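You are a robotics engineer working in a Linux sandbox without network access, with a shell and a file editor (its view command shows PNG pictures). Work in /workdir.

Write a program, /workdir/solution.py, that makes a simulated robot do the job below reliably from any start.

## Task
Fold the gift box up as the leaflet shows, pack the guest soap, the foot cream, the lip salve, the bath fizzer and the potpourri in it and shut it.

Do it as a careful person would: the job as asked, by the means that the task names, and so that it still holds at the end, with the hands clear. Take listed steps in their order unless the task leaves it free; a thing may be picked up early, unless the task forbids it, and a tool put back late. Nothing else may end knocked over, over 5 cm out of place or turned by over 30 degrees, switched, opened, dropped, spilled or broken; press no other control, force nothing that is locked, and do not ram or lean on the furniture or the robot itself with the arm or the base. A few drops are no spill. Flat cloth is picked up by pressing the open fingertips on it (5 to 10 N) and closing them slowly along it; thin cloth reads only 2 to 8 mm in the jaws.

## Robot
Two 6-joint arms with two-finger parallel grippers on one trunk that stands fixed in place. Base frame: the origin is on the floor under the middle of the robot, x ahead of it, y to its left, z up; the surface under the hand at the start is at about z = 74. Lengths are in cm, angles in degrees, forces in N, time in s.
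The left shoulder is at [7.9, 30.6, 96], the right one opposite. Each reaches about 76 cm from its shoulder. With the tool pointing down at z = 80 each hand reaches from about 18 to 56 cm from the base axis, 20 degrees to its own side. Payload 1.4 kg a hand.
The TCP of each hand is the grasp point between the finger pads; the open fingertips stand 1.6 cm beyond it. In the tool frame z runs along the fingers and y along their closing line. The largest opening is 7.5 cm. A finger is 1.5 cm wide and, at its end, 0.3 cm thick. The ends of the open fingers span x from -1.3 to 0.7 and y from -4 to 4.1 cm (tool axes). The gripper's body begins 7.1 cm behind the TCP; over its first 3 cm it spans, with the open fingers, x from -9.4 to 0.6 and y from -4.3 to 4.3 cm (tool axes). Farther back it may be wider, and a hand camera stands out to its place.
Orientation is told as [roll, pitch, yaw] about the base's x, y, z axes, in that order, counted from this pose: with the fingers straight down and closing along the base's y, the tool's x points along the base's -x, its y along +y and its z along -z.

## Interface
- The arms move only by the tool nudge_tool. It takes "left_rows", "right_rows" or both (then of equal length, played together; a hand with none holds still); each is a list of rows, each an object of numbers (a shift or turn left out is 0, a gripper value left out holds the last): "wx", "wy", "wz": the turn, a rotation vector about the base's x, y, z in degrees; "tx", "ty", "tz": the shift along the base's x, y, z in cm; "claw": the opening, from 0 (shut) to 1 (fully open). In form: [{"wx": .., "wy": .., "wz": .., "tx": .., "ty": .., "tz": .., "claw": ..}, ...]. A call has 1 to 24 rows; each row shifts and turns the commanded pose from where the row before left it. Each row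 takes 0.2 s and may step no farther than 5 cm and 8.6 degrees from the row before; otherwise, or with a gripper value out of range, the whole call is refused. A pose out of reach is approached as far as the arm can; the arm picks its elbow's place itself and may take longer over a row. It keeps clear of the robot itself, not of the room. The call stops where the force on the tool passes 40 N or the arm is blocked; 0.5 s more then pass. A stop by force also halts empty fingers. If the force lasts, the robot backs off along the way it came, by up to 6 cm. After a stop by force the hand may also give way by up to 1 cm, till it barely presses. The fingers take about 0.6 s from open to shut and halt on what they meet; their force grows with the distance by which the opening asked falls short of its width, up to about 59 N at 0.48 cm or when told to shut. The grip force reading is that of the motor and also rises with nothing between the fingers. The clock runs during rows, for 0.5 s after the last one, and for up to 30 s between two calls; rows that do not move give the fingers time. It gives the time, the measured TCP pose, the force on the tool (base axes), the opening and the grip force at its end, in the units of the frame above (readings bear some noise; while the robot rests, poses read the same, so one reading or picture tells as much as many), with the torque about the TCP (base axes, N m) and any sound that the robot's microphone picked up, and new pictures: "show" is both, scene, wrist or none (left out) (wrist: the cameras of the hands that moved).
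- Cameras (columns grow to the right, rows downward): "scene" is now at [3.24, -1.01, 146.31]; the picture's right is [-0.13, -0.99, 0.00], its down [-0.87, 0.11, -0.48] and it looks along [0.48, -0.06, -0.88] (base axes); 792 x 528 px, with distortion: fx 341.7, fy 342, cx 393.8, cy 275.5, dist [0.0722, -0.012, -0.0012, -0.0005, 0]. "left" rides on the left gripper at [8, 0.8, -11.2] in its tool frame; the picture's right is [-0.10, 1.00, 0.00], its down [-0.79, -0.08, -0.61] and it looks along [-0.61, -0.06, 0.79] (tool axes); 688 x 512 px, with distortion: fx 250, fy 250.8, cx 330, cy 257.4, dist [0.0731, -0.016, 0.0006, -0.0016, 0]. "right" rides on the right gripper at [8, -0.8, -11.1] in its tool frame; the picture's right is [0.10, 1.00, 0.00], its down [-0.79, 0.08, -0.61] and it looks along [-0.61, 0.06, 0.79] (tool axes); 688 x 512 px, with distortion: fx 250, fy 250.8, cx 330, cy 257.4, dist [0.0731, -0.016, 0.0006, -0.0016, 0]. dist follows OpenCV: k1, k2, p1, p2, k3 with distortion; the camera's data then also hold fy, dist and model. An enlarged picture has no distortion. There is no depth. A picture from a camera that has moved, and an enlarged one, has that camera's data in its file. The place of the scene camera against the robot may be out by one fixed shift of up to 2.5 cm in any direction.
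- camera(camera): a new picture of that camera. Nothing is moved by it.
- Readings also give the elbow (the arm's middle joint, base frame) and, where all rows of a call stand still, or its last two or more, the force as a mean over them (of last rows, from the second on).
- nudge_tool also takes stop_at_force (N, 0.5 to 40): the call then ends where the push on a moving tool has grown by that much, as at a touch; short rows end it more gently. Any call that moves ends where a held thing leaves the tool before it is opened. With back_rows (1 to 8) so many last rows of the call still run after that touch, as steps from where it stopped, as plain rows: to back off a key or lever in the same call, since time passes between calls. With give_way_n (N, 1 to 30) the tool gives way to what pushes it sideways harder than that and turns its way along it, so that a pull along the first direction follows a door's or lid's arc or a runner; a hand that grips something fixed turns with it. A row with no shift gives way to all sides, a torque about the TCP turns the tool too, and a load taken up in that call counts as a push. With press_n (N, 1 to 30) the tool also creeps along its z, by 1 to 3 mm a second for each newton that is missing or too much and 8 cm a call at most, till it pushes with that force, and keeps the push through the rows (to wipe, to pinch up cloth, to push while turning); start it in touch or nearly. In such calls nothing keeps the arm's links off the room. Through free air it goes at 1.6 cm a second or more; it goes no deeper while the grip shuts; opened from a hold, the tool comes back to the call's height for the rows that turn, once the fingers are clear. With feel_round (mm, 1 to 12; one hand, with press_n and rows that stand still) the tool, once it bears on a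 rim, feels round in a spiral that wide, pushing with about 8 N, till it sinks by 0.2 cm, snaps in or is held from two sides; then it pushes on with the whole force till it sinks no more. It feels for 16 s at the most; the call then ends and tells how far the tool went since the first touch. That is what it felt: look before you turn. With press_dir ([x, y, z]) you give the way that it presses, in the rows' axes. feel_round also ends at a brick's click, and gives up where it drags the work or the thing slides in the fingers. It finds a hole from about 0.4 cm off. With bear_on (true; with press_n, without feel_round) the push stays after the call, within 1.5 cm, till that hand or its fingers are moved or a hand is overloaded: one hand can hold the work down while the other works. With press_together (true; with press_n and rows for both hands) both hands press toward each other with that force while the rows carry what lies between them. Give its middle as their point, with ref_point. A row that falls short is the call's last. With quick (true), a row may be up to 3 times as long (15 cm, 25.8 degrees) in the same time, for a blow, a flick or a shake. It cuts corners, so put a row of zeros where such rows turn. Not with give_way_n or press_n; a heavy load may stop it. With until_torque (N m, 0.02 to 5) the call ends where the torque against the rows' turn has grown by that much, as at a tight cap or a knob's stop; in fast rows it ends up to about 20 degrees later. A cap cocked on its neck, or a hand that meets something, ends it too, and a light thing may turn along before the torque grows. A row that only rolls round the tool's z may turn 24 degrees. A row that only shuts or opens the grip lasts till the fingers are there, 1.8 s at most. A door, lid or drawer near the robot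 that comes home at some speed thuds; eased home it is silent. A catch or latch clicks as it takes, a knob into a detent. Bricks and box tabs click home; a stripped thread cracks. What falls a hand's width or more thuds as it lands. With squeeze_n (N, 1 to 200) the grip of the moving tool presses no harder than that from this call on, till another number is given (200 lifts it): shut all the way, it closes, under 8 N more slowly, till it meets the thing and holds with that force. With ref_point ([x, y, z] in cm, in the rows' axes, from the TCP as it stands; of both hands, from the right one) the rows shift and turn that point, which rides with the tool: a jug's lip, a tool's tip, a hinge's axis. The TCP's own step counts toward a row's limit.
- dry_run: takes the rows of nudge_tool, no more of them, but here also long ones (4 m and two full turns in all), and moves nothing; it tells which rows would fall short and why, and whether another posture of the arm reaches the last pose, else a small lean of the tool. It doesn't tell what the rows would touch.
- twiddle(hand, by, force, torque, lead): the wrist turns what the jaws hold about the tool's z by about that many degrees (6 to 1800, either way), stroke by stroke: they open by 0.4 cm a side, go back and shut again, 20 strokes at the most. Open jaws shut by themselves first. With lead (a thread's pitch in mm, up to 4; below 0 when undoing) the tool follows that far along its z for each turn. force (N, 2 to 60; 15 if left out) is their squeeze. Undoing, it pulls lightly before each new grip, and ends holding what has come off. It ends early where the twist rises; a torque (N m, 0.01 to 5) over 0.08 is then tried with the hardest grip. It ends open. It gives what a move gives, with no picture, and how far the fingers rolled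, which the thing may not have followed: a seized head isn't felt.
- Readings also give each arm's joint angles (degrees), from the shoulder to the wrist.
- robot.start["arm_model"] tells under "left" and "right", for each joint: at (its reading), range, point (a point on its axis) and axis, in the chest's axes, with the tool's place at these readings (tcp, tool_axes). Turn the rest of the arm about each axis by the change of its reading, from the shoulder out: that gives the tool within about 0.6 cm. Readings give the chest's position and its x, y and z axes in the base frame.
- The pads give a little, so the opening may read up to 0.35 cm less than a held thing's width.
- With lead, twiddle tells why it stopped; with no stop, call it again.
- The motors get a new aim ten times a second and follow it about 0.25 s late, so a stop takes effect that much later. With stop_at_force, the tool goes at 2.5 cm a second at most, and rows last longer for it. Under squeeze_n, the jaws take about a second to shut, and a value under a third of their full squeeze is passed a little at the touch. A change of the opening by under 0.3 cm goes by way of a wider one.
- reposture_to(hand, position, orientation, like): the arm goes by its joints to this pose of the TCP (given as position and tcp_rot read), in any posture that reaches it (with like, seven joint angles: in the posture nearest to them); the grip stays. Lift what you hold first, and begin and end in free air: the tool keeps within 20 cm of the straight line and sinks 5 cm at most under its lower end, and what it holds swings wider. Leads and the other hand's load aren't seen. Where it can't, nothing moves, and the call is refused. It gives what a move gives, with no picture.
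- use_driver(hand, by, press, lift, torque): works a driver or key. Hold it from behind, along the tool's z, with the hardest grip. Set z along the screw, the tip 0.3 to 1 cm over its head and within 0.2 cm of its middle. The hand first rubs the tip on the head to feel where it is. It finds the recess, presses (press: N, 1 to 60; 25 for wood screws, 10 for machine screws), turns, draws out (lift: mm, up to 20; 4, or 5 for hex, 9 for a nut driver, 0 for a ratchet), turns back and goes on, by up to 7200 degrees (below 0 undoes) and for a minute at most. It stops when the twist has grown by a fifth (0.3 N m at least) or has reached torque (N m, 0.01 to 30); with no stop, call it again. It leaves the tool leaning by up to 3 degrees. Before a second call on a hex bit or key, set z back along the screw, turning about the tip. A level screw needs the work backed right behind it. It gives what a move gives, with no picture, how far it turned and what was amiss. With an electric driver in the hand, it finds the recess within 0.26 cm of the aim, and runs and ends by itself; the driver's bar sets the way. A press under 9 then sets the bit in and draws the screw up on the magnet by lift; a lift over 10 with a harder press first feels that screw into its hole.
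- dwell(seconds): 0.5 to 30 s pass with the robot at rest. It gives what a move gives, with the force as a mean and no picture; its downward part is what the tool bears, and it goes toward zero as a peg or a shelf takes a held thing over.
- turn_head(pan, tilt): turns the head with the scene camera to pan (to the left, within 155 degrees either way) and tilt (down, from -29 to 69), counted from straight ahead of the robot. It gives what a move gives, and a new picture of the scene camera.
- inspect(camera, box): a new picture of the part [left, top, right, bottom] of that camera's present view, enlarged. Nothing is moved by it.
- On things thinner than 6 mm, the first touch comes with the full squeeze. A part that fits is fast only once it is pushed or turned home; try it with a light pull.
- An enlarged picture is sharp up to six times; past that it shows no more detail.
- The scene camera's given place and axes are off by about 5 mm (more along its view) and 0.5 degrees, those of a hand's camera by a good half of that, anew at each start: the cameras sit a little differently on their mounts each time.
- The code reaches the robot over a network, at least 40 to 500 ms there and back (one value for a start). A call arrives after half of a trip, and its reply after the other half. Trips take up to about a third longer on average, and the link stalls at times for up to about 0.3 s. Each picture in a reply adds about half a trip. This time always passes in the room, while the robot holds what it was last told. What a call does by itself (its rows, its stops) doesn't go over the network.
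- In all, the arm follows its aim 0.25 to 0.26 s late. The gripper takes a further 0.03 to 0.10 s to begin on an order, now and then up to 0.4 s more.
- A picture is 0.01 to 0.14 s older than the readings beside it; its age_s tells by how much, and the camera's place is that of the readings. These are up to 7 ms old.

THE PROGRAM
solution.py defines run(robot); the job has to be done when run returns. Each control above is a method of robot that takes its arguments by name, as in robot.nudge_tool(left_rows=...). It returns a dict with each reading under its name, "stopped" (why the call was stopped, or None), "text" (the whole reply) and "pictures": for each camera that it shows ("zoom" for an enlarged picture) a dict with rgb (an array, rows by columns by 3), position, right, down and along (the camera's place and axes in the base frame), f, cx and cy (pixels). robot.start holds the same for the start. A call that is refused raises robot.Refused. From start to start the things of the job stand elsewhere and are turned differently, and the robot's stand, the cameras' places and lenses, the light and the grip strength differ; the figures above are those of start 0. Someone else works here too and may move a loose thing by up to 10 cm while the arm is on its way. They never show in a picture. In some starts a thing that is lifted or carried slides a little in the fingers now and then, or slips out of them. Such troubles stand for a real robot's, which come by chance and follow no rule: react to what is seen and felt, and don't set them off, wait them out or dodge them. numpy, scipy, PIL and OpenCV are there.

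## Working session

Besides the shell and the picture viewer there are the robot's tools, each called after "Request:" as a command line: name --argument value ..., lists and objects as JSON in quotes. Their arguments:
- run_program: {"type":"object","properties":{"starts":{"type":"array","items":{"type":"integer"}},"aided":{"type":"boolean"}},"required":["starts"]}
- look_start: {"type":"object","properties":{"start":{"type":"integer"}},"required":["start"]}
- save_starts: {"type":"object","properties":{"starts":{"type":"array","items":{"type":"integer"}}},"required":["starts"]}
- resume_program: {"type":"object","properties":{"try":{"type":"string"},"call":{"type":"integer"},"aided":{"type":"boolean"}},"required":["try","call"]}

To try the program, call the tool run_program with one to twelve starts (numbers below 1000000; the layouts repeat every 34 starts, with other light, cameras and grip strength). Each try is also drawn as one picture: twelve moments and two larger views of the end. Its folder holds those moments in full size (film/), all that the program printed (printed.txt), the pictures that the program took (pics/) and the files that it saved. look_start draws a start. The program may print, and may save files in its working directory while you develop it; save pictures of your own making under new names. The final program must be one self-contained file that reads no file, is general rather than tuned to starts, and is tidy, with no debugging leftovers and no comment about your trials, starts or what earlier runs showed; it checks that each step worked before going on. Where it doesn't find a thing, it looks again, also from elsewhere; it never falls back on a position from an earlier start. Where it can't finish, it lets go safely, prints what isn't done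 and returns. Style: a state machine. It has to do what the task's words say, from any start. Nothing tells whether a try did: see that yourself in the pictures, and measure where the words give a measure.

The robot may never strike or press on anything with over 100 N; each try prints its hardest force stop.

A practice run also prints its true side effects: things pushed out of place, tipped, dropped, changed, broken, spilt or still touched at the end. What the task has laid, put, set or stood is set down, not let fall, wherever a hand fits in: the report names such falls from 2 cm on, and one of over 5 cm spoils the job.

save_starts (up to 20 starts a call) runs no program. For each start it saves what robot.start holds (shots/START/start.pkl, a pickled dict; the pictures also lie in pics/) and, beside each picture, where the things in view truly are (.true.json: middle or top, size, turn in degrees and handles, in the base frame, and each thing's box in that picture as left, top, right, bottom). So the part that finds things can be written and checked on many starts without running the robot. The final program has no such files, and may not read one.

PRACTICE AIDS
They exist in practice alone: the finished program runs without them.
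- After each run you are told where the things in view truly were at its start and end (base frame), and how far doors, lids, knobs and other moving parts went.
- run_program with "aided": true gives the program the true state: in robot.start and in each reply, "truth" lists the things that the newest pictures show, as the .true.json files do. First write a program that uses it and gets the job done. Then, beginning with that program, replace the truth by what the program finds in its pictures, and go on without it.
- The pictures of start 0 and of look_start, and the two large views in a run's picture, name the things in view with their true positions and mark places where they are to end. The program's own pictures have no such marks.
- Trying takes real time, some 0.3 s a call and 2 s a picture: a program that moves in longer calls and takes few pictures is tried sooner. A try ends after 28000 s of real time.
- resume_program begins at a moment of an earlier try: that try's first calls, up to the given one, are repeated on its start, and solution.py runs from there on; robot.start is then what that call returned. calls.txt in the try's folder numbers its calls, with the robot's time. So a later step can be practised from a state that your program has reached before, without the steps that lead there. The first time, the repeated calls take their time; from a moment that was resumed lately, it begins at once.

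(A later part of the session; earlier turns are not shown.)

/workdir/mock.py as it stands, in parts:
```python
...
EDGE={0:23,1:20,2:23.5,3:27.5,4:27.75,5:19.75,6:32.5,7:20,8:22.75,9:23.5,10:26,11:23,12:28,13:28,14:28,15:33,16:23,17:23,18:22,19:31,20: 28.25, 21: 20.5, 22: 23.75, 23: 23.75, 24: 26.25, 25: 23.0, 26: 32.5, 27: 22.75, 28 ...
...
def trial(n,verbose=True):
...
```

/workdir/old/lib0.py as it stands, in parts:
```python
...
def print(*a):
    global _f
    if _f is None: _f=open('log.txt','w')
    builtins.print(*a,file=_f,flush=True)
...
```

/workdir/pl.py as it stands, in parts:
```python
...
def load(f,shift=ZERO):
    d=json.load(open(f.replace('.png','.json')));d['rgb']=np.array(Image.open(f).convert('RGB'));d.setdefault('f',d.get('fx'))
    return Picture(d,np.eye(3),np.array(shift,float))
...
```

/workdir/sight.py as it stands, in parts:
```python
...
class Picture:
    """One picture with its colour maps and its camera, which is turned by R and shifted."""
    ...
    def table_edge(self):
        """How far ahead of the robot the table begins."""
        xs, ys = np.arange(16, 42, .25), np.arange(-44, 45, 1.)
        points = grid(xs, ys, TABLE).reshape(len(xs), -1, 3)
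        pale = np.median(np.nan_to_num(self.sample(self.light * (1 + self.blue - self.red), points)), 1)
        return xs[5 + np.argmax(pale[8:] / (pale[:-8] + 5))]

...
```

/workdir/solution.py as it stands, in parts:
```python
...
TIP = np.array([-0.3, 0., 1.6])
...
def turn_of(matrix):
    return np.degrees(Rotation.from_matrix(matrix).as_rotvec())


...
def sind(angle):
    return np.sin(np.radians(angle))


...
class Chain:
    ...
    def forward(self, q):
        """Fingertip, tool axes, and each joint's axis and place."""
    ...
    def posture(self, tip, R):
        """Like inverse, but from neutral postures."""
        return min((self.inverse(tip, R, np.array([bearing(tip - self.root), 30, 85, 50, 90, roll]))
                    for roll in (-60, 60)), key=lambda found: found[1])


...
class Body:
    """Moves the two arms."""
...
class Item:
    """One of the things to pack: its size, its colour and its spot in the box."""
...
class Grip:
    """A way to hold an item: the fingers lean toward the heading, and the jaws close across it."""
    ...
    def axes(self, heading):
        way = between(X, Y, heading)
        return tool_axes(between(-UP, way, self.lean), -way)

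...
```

```bash
cd /workdir && cat mock.py && cat sight.py
```

```text
# offline kinematic smoke test: python3 mock.py starts...   (no vision, no physics)
import sys,pickle,json,glob,time
from job import *
import job as J
np.set_printoptions(suppress=True,precision=1,linewidth=250)
EDGE={0:23,1:20,2:23.5,3:27.5,4:27.75,5:19.75,6:32.5,7:20,8:22.75,9:23.5,10:26,11:23,12:28,13:28,14:28,15:33,16:23,17:23,18:22,19:31,20: 28.25, 21: 20.5, 22: 23.75, 23: 23.75, 24: 26.25, 25: 23.0, 26: 32.5, 27: 22.75, 28: 28.25, 29: 32.25}
class Robot:
    class Refused(Exception): pass
    start=pickle.load(open('/workdir/shots/1/start.pkl','rb'))
def caller():
    f=sys._getframe(2)
    while f.f_code.co_filename.endswith(('motion.py','mock.py')): f=f.f_back
    return f
SEEN=set()
class M: rows=0;notes={};gaps={};lim=6
def send(s,rows,o):
    M.rows+=max(map(len,rows.values()))+4
    for steps in zip(*rows.values()):
        for a,st in zip(rows,steps): a.row(*st)
    for a in rows:
        a.seen_q=a.q;a.seen_tip,a.seen_R=a.chain.forward(a.q)[:2];f=caller();n=f.f_code.co_name
        a.opening=float(a.width) if a.width>0 else f.f_locals['grip'].width if 'grip' in f.f_locals else (f.f_locals['low']+f.f_locals['high'])/2 if n=='grip' else .85 if n=='pinch_front' else .2
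    s.heard='click, click'
row=Arm.row;inv=Chain.inverse
def inverse(s,tip,R,q):
    r=inv(s,tip,R,q)
    if sys._getframe(1).f_code.co_name=='move':
        at,T=s.forward(r[0])[:2];k=caller().f_code.co_name+':'+str(caller().f_lineno);e=np.linalg.norm(turn_of(T@R.T))
        if e>3 and not k.startswith(('rise','release')): M.notes[k+' deg']=max(M.notes.get(k+' deg',0),round(e))
    return r
def spheres(a,q):
    at,T,_,p=a.chain.forward(q);L=lambda u,v,r,n:[np.r_[x,r] for x in np.linspace(u,v,n)];t=lambda *v:at+T@v
    o=L(p[2],p[3],5.5,8)+L(p[3],t(-4.1,0,-18.2),5,3)+L(p[4],p[4],4,1)+L(t(-4.1,0,-18.2),t(-4.1,0,-12),3.8,3)
    for y in(-2.7,2.7): o+=L(t(-7.6,y,-10.2),t(-.6,y,-10.2),2,3)
    o+=L(t(0,0,0),t(-4,0,-7),1.5,4)+L(t(0,0,-13),t(*CAMERA),1.2,3)+L(t(*CAMERA),t(*CAMERA),2.8,1)
    return np.array(o)
NAME=['fore']*8+['j4']*3+['j5']+['j6']*3+['body']*6+['fing']*4+['cam']*4
def row2(s,q,w,F):
    o=[a for a in M.job.body.arms if a is not s][0];A,B=spheres(s,q),spheres(o,o.q)
    D=np.linalg.norm(A[:,None,:3]-B[:,:3],axis=2)-A[:,3:]-B[:,3];i,j=np.unravel_index(D.argmin(),D.shape);k=M.job.state[:6]+'.'+caller().f_code.co_name+s.name[0]
    if D.min()<M.gaps.get(k,(M.lim,))[0]: M.gaps[k]=(round(float(D.min()),1),NAME[i]+'-'+NAME[j],caller().f_lineno)
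    if len(M.job.leaflet):
        D=cdist(A[:,:3],M.job.leaflet).min(1)-A[:,3];k='LEAF'+k
        if D.min()<M.gaps.get(k,(5,))[0]: M.gaps[k]=(round(float(D.min()),1),NAME[D.argmin()],caller().f_lineno)
    at,T=s.chain.forward(q)[:2];c=at+T@CAMERA;b=at-12*T[:,2];k=caller().f_code.co_name+':'+str(caller().f_lineno)
    if c[0]<18.5 and c[2]<91 or b[0]<22.5 and b[2]<93: M.notes[k+' TRUNK']=(round(c[0]),round(b[0]))
    return row(s,q,w,F)
Body.send=send;Chain.inverse=inverse;Arm.row=row2
def wait(s,t): M.rows+=5*t
Body.wait=wait
class Pic:
    def __getattr__(s,k): return lambda *a,**kw:1.
Bench.look=lambda s,*a:setattr(s,'picture',Pic());Bench.measure=lambda s,h:0;Job.measure_front=lambda s:0
Packing.seek=lambda s,i:None;Packing.spot_in=lambda s,*a:True;Item.find=lambda s,*a:False;Eyes.hand=lambda s,a:None
roll=Folding.roll_side
def roll2(s,arm,sec,hinge): roll(s,arm,sec,hinge);s.box=s.box.moved([(hinge-HALF_WIDTH*sec.out)[0],0,0])
Folding.roll_side=roll2
plan=Packing.plan
def plan2(s,arm,item,*a):
    t=time.time();r=plan(s,arm,item,*a)
    M.plans.append(f'{item.name[-5:]}{np.round(item.centre[:2]).astype(int)}'+(f'a{r[0].across}l{r[0].lean}h{r[1]%360:.0f}>{s.box.local(r[2])[:2] if s.over_base(r[2]) else np.round(r[2][:2]).astype(int)}h{r[3]%360:.0f}' if r else 'NONE')+(f' cpu{time.time()-t:.0f}' if time.time()-t>2 else ''));return r
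Packing.plan=plan2
def LEAF(n):
    d=pickle.load(open(f'/workdir/runs/047_start{n}/out.pkl','rb'))['scene'] if n<10 else pickle.load(open(f'/workdir/shots/{n}/start.pkl','rb'))
    return Picture(d['pictures']['scene'],np.eye(3),np.array([0,0,-2.1])).leaflet()
def trial(n,verbose=True):
    T={}
    for f in glob.glob(f'/workdir/shots/{n}/pics/*.true.json'):
        d=json.load(open(f))
        for t in (d if isinstance(d,list) else d.get('things',d)): T[t['name']]=t
    j=Job(Robot());b=T['gift box'];j.box=Frame(*b['centre'][:2],(b['yaw']+90)%180-90,1 if abs(b['yaw'])<90 else -1);j.edge=EDGE[n];j.leaflet=LEAF(n)
    j.aft,j.fore=j.body.arms[::j.box.hand]
    for i in j.items: i.centre=np.r_[T[i.name]['centre'][:2],74];i.yaw=T[i.name]['yaw']
    M.job=j;M.gaps={};j.state='clear';M.rows=0;M.notes={};M.plans=[];j.park()
    while j.advance():
        if not verbose and j.state in('hand_over','pack'): j.state={'pack':'shut'}.get(j.state,'lid')
    new=lambda k,v:(k,v) not in SEEN and not SEEN.add((k,v))
    print(n,j.state,f't={M.rows/5:.0f}',{k:v for k,v in M.notes.items() if new(k,0)},' '.join(f'{k}:{v[2]}={v[0]}{v[1]}' for k,v in M.gaps.items() if new(k,v[0]//1.5)))
    if verbose=='v' or j.state!='done': print('    ',' '.join(' '.join(M.plans).split()).replace('[ ','['))
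if __name__=='__main__':
    for n in sys.argv[2:] or range(20): trial(int(n),sys.argv[1].strip('q'))
from motion import *


# ---------------------------------------------------------------- the card

TABLE = 74.
CARD = .3
HALF_WIDTH, HALF_DEPTH, WALL, LID = 8.66, 9.17, 5.08, 17.32
SIDE_END, FRONT_END, FLAP_END = 13.8, 19.85, 35.75


class Panel:
    """One panel of the flat blank. Its outline starts and ends on its hinge; 'cut' lists the edges that are cut."""

    def __init__(self, parent, outline, cut, mirror=(1, 1)):
        self.parent = parent
        self.corners = np.c_[np.array(outline) * mirror, np.zeros(len(outline))]
        spans = np.roll(self.corners, -1, 0) - self.corners
        self.outward = np.array([unit(np.cross(span, UP)) for span in spans])
        self.outward *= np.sign(self.outward[0] @ (self.corners[0] - self.corners.mean(0)))
        self.bounds = (self.outward * self.corners).sum(1)
        self.axis = np.cross(UP, self.outward[-1])
        marks = [(corner + span * t / np.linalg.norm(span), out, i in cut)
                 for i, (corner, span, out) in enumerate(zip(self.corners, spans, self.outward))
                 for t in np.arange(.4, np.linalg.norm(span) - .2, .6)]
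        self.marks, self.mark_outward, self.mark_cut = map(np.array, zip(*marks))
        low, high = self.corners.min(0), self.corners.max(0)
        inside = grid(np.arange(low[0] + .8, high[0], 1.3), np.arange(low[1] + .8, high[1], 1.3), 0).reshape(-1, 3)
        self.surface = np.vstack([self.marks[::2], inside[(inside @ self.outward.T <= self.bounds).all(1)]])


def strip(half_width, start, end):
    return [(-half_width, start), (-half_width, end), (half_width, end), (half_width, start)]


PANELS = {'base': Panel(None, strip(8.66, -9.17, 9.17), ()),
          'front': Panel('base', strip(8.8, -9.17, -14.26), (0, 2)),
          'top': Panel('front', strip(8.45, -14.26, -14.94), (0, 2)),
          'inner': Panel('top', strip(8.4, -14.94, -19.85), (0, 1, 2)),
          'back': Panel('base', strip(8.8, 9.17, 14.25), (0, 2)),
          'lid': Panel('back', strip(8.2, 14.25, 31.57), ()),
          'flap': Panel('lid', [(-7.7, 31.57), (-6.6, 35.75), (6.6, 35.75), (7.7, 31.57)], (0, 1, 2))}
for _place, _x in (('near', -1), ('far', 1)):
    PANELS[_place + ' side'] = Panel('base', [(8.66, -8.82), (13.8, -8.82), (13.8, 8.82), (8.66, 8.82)], (1,), (_x, 1))
    PANELS[_place + ' wing'] = Panel('lid', [(8.2, 15), (10.2, 15.9), (11.7, 17.5), (12.5, 19.6), (12.5, 29.1),
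                                             (8.2, 30.7)], range(5), (_x, 1))
    for _end, _y in (('front', -1), ('back', 1)):
        PANELS[f'{_place} {_end} ear'] = Panel(_place + ' side', [(8.9, 8.82), (8.9, 14.65), (12.6, 14.65),
                                                                  (13.65, 12.8), (13.65, 8.82)], range(4), (_x, _y))


class Shape:
    """The card with its hinges at given angles, in the frame of its base."""

    def __init__(self, angles):
        self.poses = {'base': (np.eye(3), UP * CARD / 2)}
        for name, panel in list(PANELS.items())[1:]:
            R, shift = self.poses[panel.parent]
            bent = R @ turn(panel.axis * angles[name]) if angles.get(name) else R
            self.poses[name] = bent, shift + (R - bent) @ panel.corners[0]

    def first_hit(self, eye, points):
        """How far behind each point the line of sight first meets the card (below 0: before it)."""
        rays, best = points - eye, np.full(len(points), np.inf)
        for name, panel in PANELS.items():
            R, shift = self.poses[name]
            start, along = (eye - shift) @ R, rays @ R
            t = (np.sign(start[2]) * CARD / 2 - start[2]) / (along[:, 2] + 1e-9)
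            inside = ((start + t[:, None] * along) @ panel.outward.T <= panel.bounds + .1).all(1) & (t > 0)
            best[inside] = np.minimum(best, t)[inside]
        return (best - 1) * np.linalg.norm(rays, axis=1)

    def edges(self, names=PANELS):
        return np.concatenate([PANELS[name].marks @ self.poses[name][0].T + self.poses[name][1] for name in names])

    def surface(self):
        return np.concatenate([PANELS[name].surface @ R.T + shift for name, (R, shift) in self.poses.items()])

    def outline(self, eye, names=PANELS):
        """Points of these panels where the pink ends as seen from the eye, and the way across the edge at each."""
        outward = np.concatenate([PANELS[name].mark_outward @ self.poses[name][0].T for name in names])
        face = np.concatenate([np.tile(self.poses[name][0][:, 2], (len(PANELS[name].marks), 1)) for name in names])
        cut = np.concatenate([PANELS[name].mark_cut for name in names])
        points = self.edges(names)
        view = (eye - points) / np.linalg.norm(eye - points, axis=1)[:, None]
        face *= np.sign((face * view).sum(1))[:, None]
        points += face * CARD / 2
        across = np.cross(np.cross(face, outward), view)
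        across /= np.linalg.norm(across, axis=1)[:, None]
        free = np.isinf([self.first_hit(eye, points + gap * across) for gap in (.25, .5)]).all(0)
        seen = (self.first_hit(eye, points) > -.4) & (free | cut & ((outward * view).sum(1) > .5))
        return points[seen], across[seen]


class Frame:
    """Where the box stands: x across it, away from the robot, y toward its lid."""

    def __init__(self, x, y, yaw, hand):
        self.place, self.hand = np.array([x, y, yaw], float), hand
        self.centre = np.array([x, y, TABLE])
        self.axes = turn(UP * yaw) @ np.diag([1., hand, 1.])

    def moved(self, change):
        return Frame(*(self.place + change), self.hand)

    def at(self, points):
        return self.centre + np.asarray(points, float) @ self.axes.T

    def local(self, points):
        return (points - self.centre) @ self.axes

    def aim(self, tip=None, along=None, camera=None, width=None, force=None):
        return Aim(None if tip is None else self.at(tip),
                   None if along is None else tool_axes(self.axes @ along, self.axes @ camera),
                   width, None if force is None else self.axes @ force)


# ---------------------------------------------------------------- seeing

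PANS = 0, 25, -25


class Picture:
    """One picture with its colour maps and its camera, which is turned by R and shifted."""

    def __init__(self, data, R, shift):
        self.eye = R @ data['position'] + shift
        self.axes = np.array([data['right'], data['down'], data['along']]) @ R.T
        self.K = np.array([[data['f'], 0, data['cx']], [0, data.get('fy', data['f']), data['cy']], [0, 0, 1.]])
        self.dist = np.array(data.get('dist', np.zeros(5)), float)
        red, green, blue = cv2.GaussianBlur(data['rgb'].astype(np.float32), (0, 0), 1).transpose(2, 0, 1)
        self.light = (red + green + blue) / 3
        self.red, self.blue = (red - green) / (red + green + 20), (blue - green) / (blue + green + 20)
        glare = 1 + 2.5 * np.clip((red - 246) / 6, 0, 1) * np.clip((self.blue + .035) / .015, 0, 1)
        pink = self.red * glare + np.minimum(0, self.blue + .05) - np.maximum(0, self.blue - .08)
        around = np.maximum(cv2.GaussianBlur(self.red, (0, 0), 4), .03)
        self.pink = np.clip(np.minimum(pink / .14, (self.red / around - .72) / .2), 0, 1)

    def pixel(self, points):
        x, y, z = np.moveaxis((points - self.eye) @ self.axes.T, -1, 0)
        x, y = x / np.maximum(z, .1), y / np.maximum(z, .1)
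        r = np.minimum(x * x + y * y, 3.5)
        k1, k2, p1, p2, k3 = self.dist
        s = 1 + r * (k1 + r * (k2 + r * k3)) + 2 * p1 * y + 2 * p2 * x
        return np.stack([x * s + p2 * r, y * s + p1 * r], -1) * np.diag(self.K)[:2] + self.K[:2, 2]

    def blobs(self, mask, z):
        """The outlines of the patches in a mask, laid on the level z, the largest first."""
        mask = cv2.morphologyEx(mask.astype(np.uint8), cv2.MORPH_OPEN, np.ones((3, 3)))
        outlines = []
        for contour in cv2.findContours(mask, cv2.RETR_EXTERNAL, cv2.CHAIN_APPROX_NONE)[0]:
            flat = cv2.undistortPoints(contour.astype(float), self.K, self.dist)[:, 0]
            rays = np.c_[flat, np.ones(len(flat))] @ self.axes
            if rays[:, 2].max() < -.1:
                outlines.append((self.eye + rays * (z - self.eye[2]) / rays[:, 2:])[:, :2].astype(np.float32))
        return sorted(outlines, key=cv2.contourArea, reverse=True)

    def sample(self, image, points):
        return map_coordinates(image, np.moveaxis(self.pixel(points), -1, 0)[::-1], order=1, cval=np.nan)

    def contrast(self, points, across, gap=.15):
        """How much pinker it is inside the edge than outside."""
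        return np.nan_to_num(self.sample(self.pink, points - gap * across) - self.sample(self.pink, points + gap * across))

    def snap(self, points, across, reach):
        """For each point the nearest end of the pink in the picture: its pixel, direction and whether there is one."""
        steps = np.linspace(-reach, reach, 2 * int(reach / .05) + 1)
        drop = self.contrast(points[:, None] + steps[:, None] * across[:, None], across[:, None], .12)
        best = np.argmax(np.minimum(drop, .4) + .3 * drop - .12 * abs(steps) / reach, 1)
        near = np.maximum(drop, 0) ** 2 * (abs(steps - steps[best, None]) < .2)
        edge = points + across * (near @ steps / (near.sum(1) + 1e-9))[:, None]
        normal = (self.pixel(edge + .1 * across) - self.pixel(edge)) / .1
        found = drop[np.arange(len(best)), best] > .22
        return self.pixel(edge), normal / (normal ** 2).sum(1)[:, None], found

    def fit(self, place, values, points, across, reaches):
        """Adjust the values so that place(values, points) lies on the edges. Gives them and the share that fits."""
        for reach in reaches:
            at = place(values, points)
            pixel, normal, found = self.snap(at, place(values, points + across) - at, reach)
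            result = least_squares(lambda v: ((self.pixel(place(v, points)) - pixel) * normal).sum(1) * found,
                                   values, loss='cauchy', f_scale=reach / 6, max_nfev=15)
            values = result.x
        return values, np.mean(found & (abs(result.fun) < .2))

    def match(self, points, across, gap):
        """How well an outline (the last axis but one) lies on the edges, to within about the gap."""
        return (np.minimum(self.contrast(points, across, gap), .7) - .12).sum(-1)

    def search(self, frame, shape, shifts, turns, gap, names=PANELS):
        """The best of the shifted and turned places of the card, and its score."""
        points, across = (part[::3] for part in shape.outline(frame.local(self.eye), names))
        shifts = grid(shifts, shifts, 0)
        found = []
        for yaw in turns:
            turned = frame.moved([0, 0, yaw])
            scores = self.match(turned.at(points) + shifts[:, None], across @ turned.axes.T, gap)
            found.append((turned.moved(shifts[scores.argmax()]), scores.max()))
        return max(found, key=lambda pair: pair[1])

    def locate(self, frame, shape, reaches, names=PANELS):
        """The place of the card near the given one, and the share of its outline that fits."""
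        change, share = self.fit(lambda v, points: frame.moved(v).at(points), np.zeros(3),
                                 *shape.outline(frame.local(self.eye), names), reaches)
        return frame.moved(change), share

    def misfit(self, points, across, pivot, reaches):
        """The shift and the turn about the pivot by which the camera is off, going by edges whose place is known."""
        return self.fit(lambda v, at: (at - pivot - v[:3]) @ turn(v[3:]) + pivot, np.zeros(6), points, across, reaches)

    def best_angles(self, frame, choices, slack):
        """Of several sets of hinge angles, the one with which the card looks most like the picture."""
        def score(angles):
            points, across = Shape(angles).outline(frame.local(self.eye))
            points, across = frame.at(points), across @ frame.axes.T
            contrast = self.contrast(points + np.linspace(-slack, slack, 5)[:, None, None] * across, across)
            pixels = self.pixel(points) * np.linalg.norm(frame.centre - self.eye) / self.K[0, 0]
            crowding = np.maximum(0, 1 - cdist(pixels, pixels) / 1.2).sum(1)
            return ((np.maximum(contrast.max(0), 0) - .35) / crowding).sum()
        return max(choices, key=score)

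    def table_edge(self):
        """How far ahead of the robot the table begins."""
        xs, ys = np.arange(16, 42, .25), np.arange(-44, 45, 1.)
        points = grid(xs, ys, TABLE).reshape(len(xs), -1, 3)
        pale = np.median(np.nan_to_num(self.sample(self.light * (1 + self.blue - self.red), points)), 1)
        return xs[5 + np.argmax(pale[8:] / (pale[:-8] + 5))]

    def leaflet(self):
        """Points on the leaflet's board, going by the three drawings of its lowest row; none if they are not seen."""
        drawings = [np.r_[outline.mean(0), TABLE] for outline in self.blobs(self.pink > .7, TABLE + 3.8)
                    if 12 < cv2.contourArea(outline) < 150]
        rows = [(left, right) for left, middle, right in itertools.permutations(drawings, 3)
                if 15 < left[1] - right[1] < 38 and abs(left[0] - right[0]) < 16
                and np.linalg.norm(.543 * left + .457 * right - middle) < 1.2]
        if not rows:
            return np.zeros((0, 3))
        left, right = min(rows, key=lambda row: row[0][0] + row[1][0])
        across = (right - left) / .658
        back = np.cross(UP, across)
        slope = between(UP * np.linalg.norm(across), back, 30)
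        return left - .064 * back + grid(np.linspace(-.138, .862, 25), np.linspace(0, .72, 18), 0) @ [across, slope, ZERO]


class Item:
    """One of the things to pack: its size, its colour and its spot in the box."""

    def __init__(self, name, size, red, blue, spot, lengthwise=None, top_only=False):
        self.name, self.size, self.red, self.blue = name, np.array(size), red, blue
        self.spot, self.lengthwise, self.top_only = np.array([*spot, CARD]), lengthwise, top_only
        self.round = size[0] == size[1]
        self.centre, self.yaw, self.doubts, self.leeway = None, 0, 0, 0

    def find(self, picture, floor=TABLE, near=None, within=14, slack=.8):
        """Take its place and turn from the picture. Tells whether it is seen there."""
        length, width, height = self.size
        mask = ((picture.red > self.red[0]) & (picture.red < self.red[1]) & (picture.blue > self.blue[0])
                & (picture.blue < self.blue[1]) & (picture.light > 25))
        level = floor + height * (1 if self.top_only else .5)
        flank = (floor + height - level) / (picture.eye[2] - level)
        angles, yaws = np.arange(0, 180, 7.5), np.arange(0, 180, 1.5)
        ways, off = np.array([cosd(angles), sind(angles)]), angles - yaws[:, None]
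        widths = np.full(off.shape, width) if self.round else length * abs(cosd(off)) + width * abs(sind(off))
        found = []
        for outline in picture.blobs(mask, level)[:25]:
            spans = (outline - picture.eye[:2]) @ ways
            low, high = spans.min(0), spans.max(0)
            low, high = low + flank * abs(low), high - flank * abs(high)
            centre = np.r_[picture.eye[:2] + np.linalg.lstsq(ways.T, (low + high) / 2, rcond=None)[0], floor]
            errors = high - low + .5 - widths
            best = errors.std(1).argmin()
            error = errors[best].std() + abs(errors[best].mean()) / 2
            if error < slack and 18 < centre[0] < 85 and (near is None or np.linalg.norm(centre - near) < within):
                found.append((error, yaws[best], centre))
        if found:
            _, self.yaw, self.centre = min(found, key=lambda entry: entry[0])
        return bool(found)

    def rim(self):
        """Points round its foot."""
        ring = np.array([between(X, Y, angle) for angle in range(0, 360, 15)])
        if not self.round:
            ring /= abs(ring).max(1)[:, None]
        return self.centre + ring * self.size / 2 @ turn(UP * self.yaw).T


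class Eyes:
    """Takes pictures, with the cameras put where they have been found to be."""

    def __init__(self, body):
        self.body, self.robot = body, body.robot
        self.correction = np.eye(3), ZERO
        self.ahead = None

    def wide(self, pan=0):
        picture = Picture(self.robot.turn_head(pan=pan, tilt=60)['pictures']['scene'], *self.correction)
        if pan:
            self.robot.turn_head(pan=0, tilt=60)
        else:
            self.ahead = picture
        return picture

    def close(self, points, margin=28):
        """An enlarged picture of the part of the scene that holds these points."""
        pixels, size = self.ahead.pixel(points), self.ahead.light.shape[::-1]
        box = [int(v) for corner in (pixels.min(0) - margin, pixels.max(0) + margin) for v in np.clip(corner, 0, size)]
        return Picture(self.robot.inspect(camera='scene', box=box)['pictures']['zoom'], *self.correction)

    def hand(self, arm):
        self.body.move({arm: [STAY]}, show='wrist')
        R = arm.seen_R @ arm.told_R.T
        shift = arm.seen_tip + arm.seen_R @ arm.camera_shift - R @ arm.told_tip
        return Picture(self.body.reply['pictures'][arm.name], R, shift)

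    def hand_pose(self, arm, frame):
        """Joint angles, and the fingertip and tool axes as the hand camera's view of the flat blank shows them."""
        picture = self.hand(arm)
        points, across = Shape({}).outline(frame.local(picture.eye))
        points, across = frame.at(points), across @ frame.axes.T
        lit = picture.sample(picture.light, points) > .45 * np.percentile(picture.light, 60)
        if lit.sum() < 60:
            return None
        off, share = picture.misfit(points[lit], across[lit], arm.seen_tip, (4, 3, 2, 1, .5, .3))
        return (arm.seen_q, arm.seen_tip + off[:3], turn(off[3:]) @ arm.seen_R) if share > .5 else None

    def level(self, frame):
        """Correct the scene camera so that the flat blank lies on the table. Gives the share of it that fits."""
        flat = Shape({})
        picture = self.close(frame.at(flat.edges()))
        points, across = flat.outline(frame.local(picture.eye))
        off, share = picture.misfit(frame.at(points), across @ frame.axes.T, frame.centre, (2, 1, .5, .3))
        tilt = turn(off[3:] * [1, 1, 0])
        eye = picture.eye + UP * (off[:3] + turn(off[3:]) @ (picture.eye - frame.centre) + frame.centre - picture.eye)
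        self.correction = tilt @ self.correction[0], tilt @ (self.correction[1] - picture.eye) + eye
        return share

    def find_fingertips(self, arm):
        """Correct a hand camera's place by where it sees its own open fingertips."""
        picture = self.hand(arm)
        xs, corners = np.arange(2.2, -1.5, -.03), []
        for ys in (np.arange(-5.2, -2.8, .03), np.arange(2.8, 5.2, .03)):
            points = grid(xs, ys, 0).reshape(len(xs), -1, 3)
            light = picture.sample(picture.light, arm.seen_tip + points @ arm.seen_R.T)
            dark = (light < np.percentile(light, [4, 65]).mean()).astype(np.uint8)
            labels = cv2.connectedComponents(dark)[1]
            finger = points[labels == np.bincount(labels[-1], dark[-1]).argmax()]
            end = np.sort(finger[:, 0])[-min(8, len(finger))]
            corners.append([end, finger[finger[:, 0] > end - .45, 1].mean(), 0])
        eye = (picture.eye - arm.seen_tip) @ arm.seen_R
        shift = .95 * X - eye - (np.mean(corners, 0) - eye) * 8 / (corners[1][1] - corners[0][1])
        if abs(corners[0][0] - corners[1][0]) < .25 and np.linalg.norm(shift) < 1.3:
            arm.camera_shift = arm.camera_shift + shift
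```

```bash
cd /workdir && cat > t32.py <<'E'
import mock,sys
from mock import *
for n in (30,31,32,33):
    d=pickle.load(open(f'shots/{n}/start.pkl','rb'))
    p=Picture(d['pictures']['scene'],np.eye(3),np.array([0,0,-2.1]));EDGE[n]=p.table_edge();print(n,EDGE[n])
    trial(n,'v')
# item place statistics
for n in range(34):
    T={}
    for f in glob.glob(f'/workdir/shots/{n}/pics/*.true.json'):
        d=json.load(open(f))
        for t in (d if isinstance(d,list) else d.get('things',d)): T[t['name']]=t
    print(n,EDGE[n],[(k[-5:],[round(v) for v in t['centre'][:2]]) for k,t in T.items() if not k.startswith('gift') and 'centre' in t and t['centre'][0]<31])
E
python3 t32.py 2>&1 | cut -c1-700
```

```text
30 27.75
30 done t=893 {'hold_for_lid:298 deg': 7, 'turn_flap:259 deg': 5} near_s.catchr:54=5.7body-cam far_si.catchl:54=5.7fore-j5 square.push_overr:101=5.4body-body square.push_overl:104=4.6body-body square.riser:62=4.3body-body front.raise_frontr:141=3.5body-body lid.crease_lidl:216=4.4cam-fore flap.turn_flapl:259=3.4j5-j5
     ourri[47 32]a180l0h329>[48 48]h30 ourri[48 48]a180l10h30>[34 -13]h270 izzer[65 11]a0l35h349>[40 -20]h330 salve[60 -44]a0l25h348>[-0.6 0.2]h45 ourri[34 -13]a0l15h90>[4.5 4.9]h0 izzer[40 -20]a0l10h15>[-4.2 4.8]h30 soap[40 -41]a0l10h32>[5. -2.3]h90 cream[50 -48]a0l10h63>[-2.2 -4.8]h0
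31 32.5
31 done t=1040 {'roll_side:73 deg': 6, 'turn_flap:260 deg': 4} LEAFhand_o.flyl:207=4.7fing LEAFhand_o.draw_inl:170=2.5fing
     ourri[56 45]a180l20h56>[56 48]h30 izzer[58 34]a0l20h358>[45 48]h30 soap[56 -26]a0l10h64>[56 -36]h345 salve[71 5]NONE salve[62 8]a0l30h337>[38 -18]h330 ourri[56 48]a180l25h30>[44 -13]h285 izzer[45 48]a0l40h30>[44 -22]h315 salve[38 -18]a0l10h30>[-0.6 0.2]h45 ourri[44 -13]a0l20h105>[4.5 4.9]h0 izzer[44 -22]a0l10h15>[-4.2 4.8]h15 soap[56 -36]a0l10h345>[5. -2.3]h90 cream[66 -36]NONE cream[66 -36]NONE cream[66 -36]NONE cream[66 -36]a180l44h304>[50 -36]h0 cream[50 -36]a180l10h0>[-2.2 -4.8]h0
32 22.5
32 done t=934 {} LEAFnear_s.pressl:79=1.9body LEAFnear_s.risel:62=1.9body
     ourri[57 29]a0l10h357>[54 48]h30 izzer[32 37]a0l0h11>[32 48]h30 ourri[54 48]a0l10h30>[31 -14]h285 izzer[32 48]a0l20h30>[40 -13]h270 salve[44 -40]a0l10h340>[-0.6 0.2]h45 ourri[31 -14]a180l10h105>[4. 4.9]h0 izzer[40 -13]a0l15h90>[-4.2 4.8]h45 soap[23 -38]NONE soap[23 -38]NONE soap[23 -38]NONE soap[23 -38]a180l40h266>[36 -39]h0 soap[36 -39]a180l10h0>[5. -2.3]h90 cream[39 -54]a180l10h40>[-2.2 -4.8]h0
33 27.25
33 done t=922 {} 
     salve[65 -32]a0l30h4>[61 -39]h330 izzer[44 24]a0l0h354>[44 48]h30 ourri[63 28]a90l25h12>[36 -18]h330 izzer[44 48]a0l20h30>[42 -13]h315 salve[61 -39]a0l20h345>[-0.6 0.2]h45 ourri[36 -18]a180l10h60>[4. 4.9]h0 izzer[42 -13]a0l15h90>[-4.2 4.8]h45 soap[45 -52]a0l10h324>[5. -2.3]h90 cream[54 -47]a180l15h58>[-2.2 -4.8]h0
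0 23 [('ourri', [28, 11])]
1 20 [(' soap', [28, -29])]
2 23.5 []
3 27.5 []
4 27.75 []
5 19.75 []
6 32.5 []
7 20 [(' soap', [29, -30])]
8 22.75 []
9 23.5 [('cream', [29, -30])]
10 26 [(' soap', [30, -52])]
11 23 [(' soap', [30, -38])]
12 28 []
13 28 []
14 28 []
15 33 []
16 23 []
17 23 []
18 22 [('ourri', [27, 33])]
19 31 []
20 28.25 []
21 20.5 [(' soap', [26, -46]), ('izzer', [24, 15])]
22 23.75 []
23 23.75 [(' soap', [29, -38])]
24 26.25 []
25 23.0 [(' soap', [28, -43])]
26 32.5 []
27 22.75 [(' soap', [30, -34]), ('ourri', [29, 23])]
28 28.25 []
29 32.25 []
30 27.75 []
31 32.5 []
32 22.5 [(' soap', [23, -38])]
33 27.25 []
```

View /workdir/runs/089_start32/film.png

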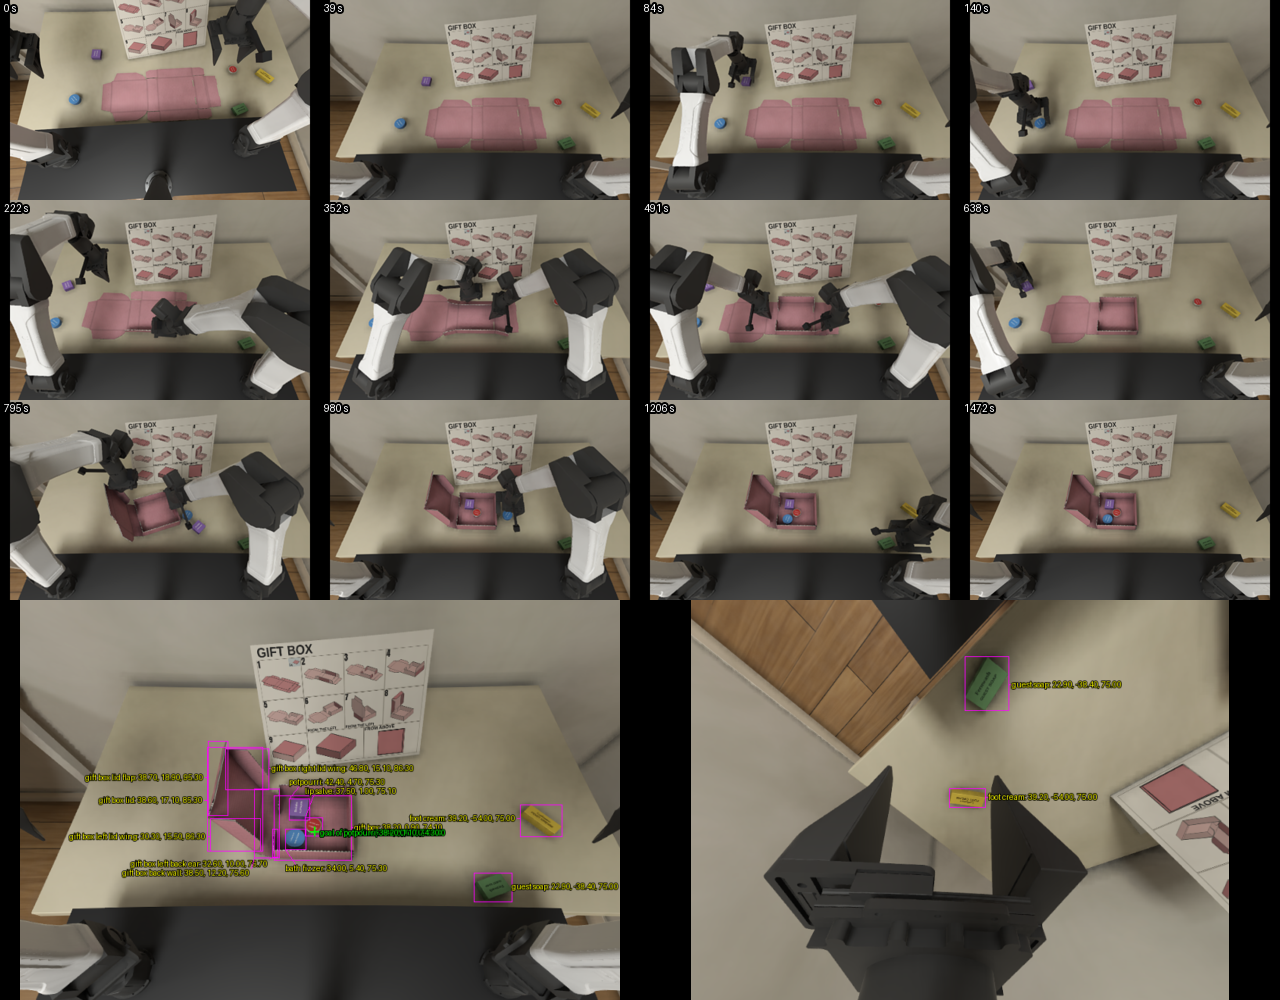

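```bash
cd /workdir && cat > probe.py <<'E'
import os,pickle
from job import *
START=int(os.getcwd().split('start')[-1].split('_')[0])
def run(robot):
    b=Body(robot);a=b.arms[1];out=[]
    it=Item('s',(5.8,4,2),0,0,(0,0))
    P=list(itertools.product((21,23,25,27,29),(-20,-27,-33,-38,-43,-50),range(-120,121,20),(-30,-20,-10,0,10,25,40)))
    for x,y,h,l in P[START::8]:
        R=Grip(it,0,l).axes(h);tip=np.array([x,y,74.35+.9*abs(sind(l))])
        q,m=a.chain.posture(tip,R)
        if m>.06: out.append((x,y,h,l,q,None));continue
        rows=[];c=a.command
        for qq in np.linspace(a.q,q,5)[1:]:
            t,T=a.chain.forward(qq)[:2];n=(t-T@TIP,T)
            rows.append(dict(zip(('tx','ty','tz','wx','wy','wz'),map(float,[*(n[0]-c[0]),*turn_of(T@c[1].T)]))));c=n
        r=robot.dry_run(right_rows=rows)
        out.append((x,y,h,l,q,{k:v for k,v in r.items() if k!='pictures'}))
    pickle.dump(out,open('out.pkl','wb'))
E
printf "import sys; sys.path.insert(0,'/workdir')\nfrom probe import run\n" > solution.py; python3 -c "
import pickle;d=pickle.load(open('shots/32/start.pkl','rb'));print(d['arm_model']['right'])"
```

```text
{'at': [11.48, 7.13, 0.0, 89.64, 82.95, 89.57, 11.47], 'range': [[-148.0, 173.0], [-88.0, 118.0], [0.0, 0.0], [2.0, 175.0], [-88.0, 88.0], [2.0, 178.0], [-118.0, 118.0]], 'point': [[6.0, -30.0, -4.09], [7.96, -29.6, 0.0], [7.96, -29.6, 0.0], [11.17, -28.95, 26.2], [35.71, -23.96, 29.26], [39.61, -23.17, 21.88], [35.75, -23.93, 18.34]], 'axis': [[0.0, 0.0, 1.0], [-0.1991, 0.98, 0.0], [0.0, 0.0, 0.0], [-0.1991, 0.98, 0.0], [-0.1991, 0.98, 0.0], [-0.98, -0.1991, -0.0049], [0.0033, 0.0084, -1.0]], 'slides': [False, False, False, False, False, False, False], 'tcp': [31.4, -23.82, 5.22], 'tool_axes': [[-1.0, -0.0002, -0.0033], [-0.0002, 1.0, 0.0084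], [0.0033, 0.0084, -1.0]]}
```

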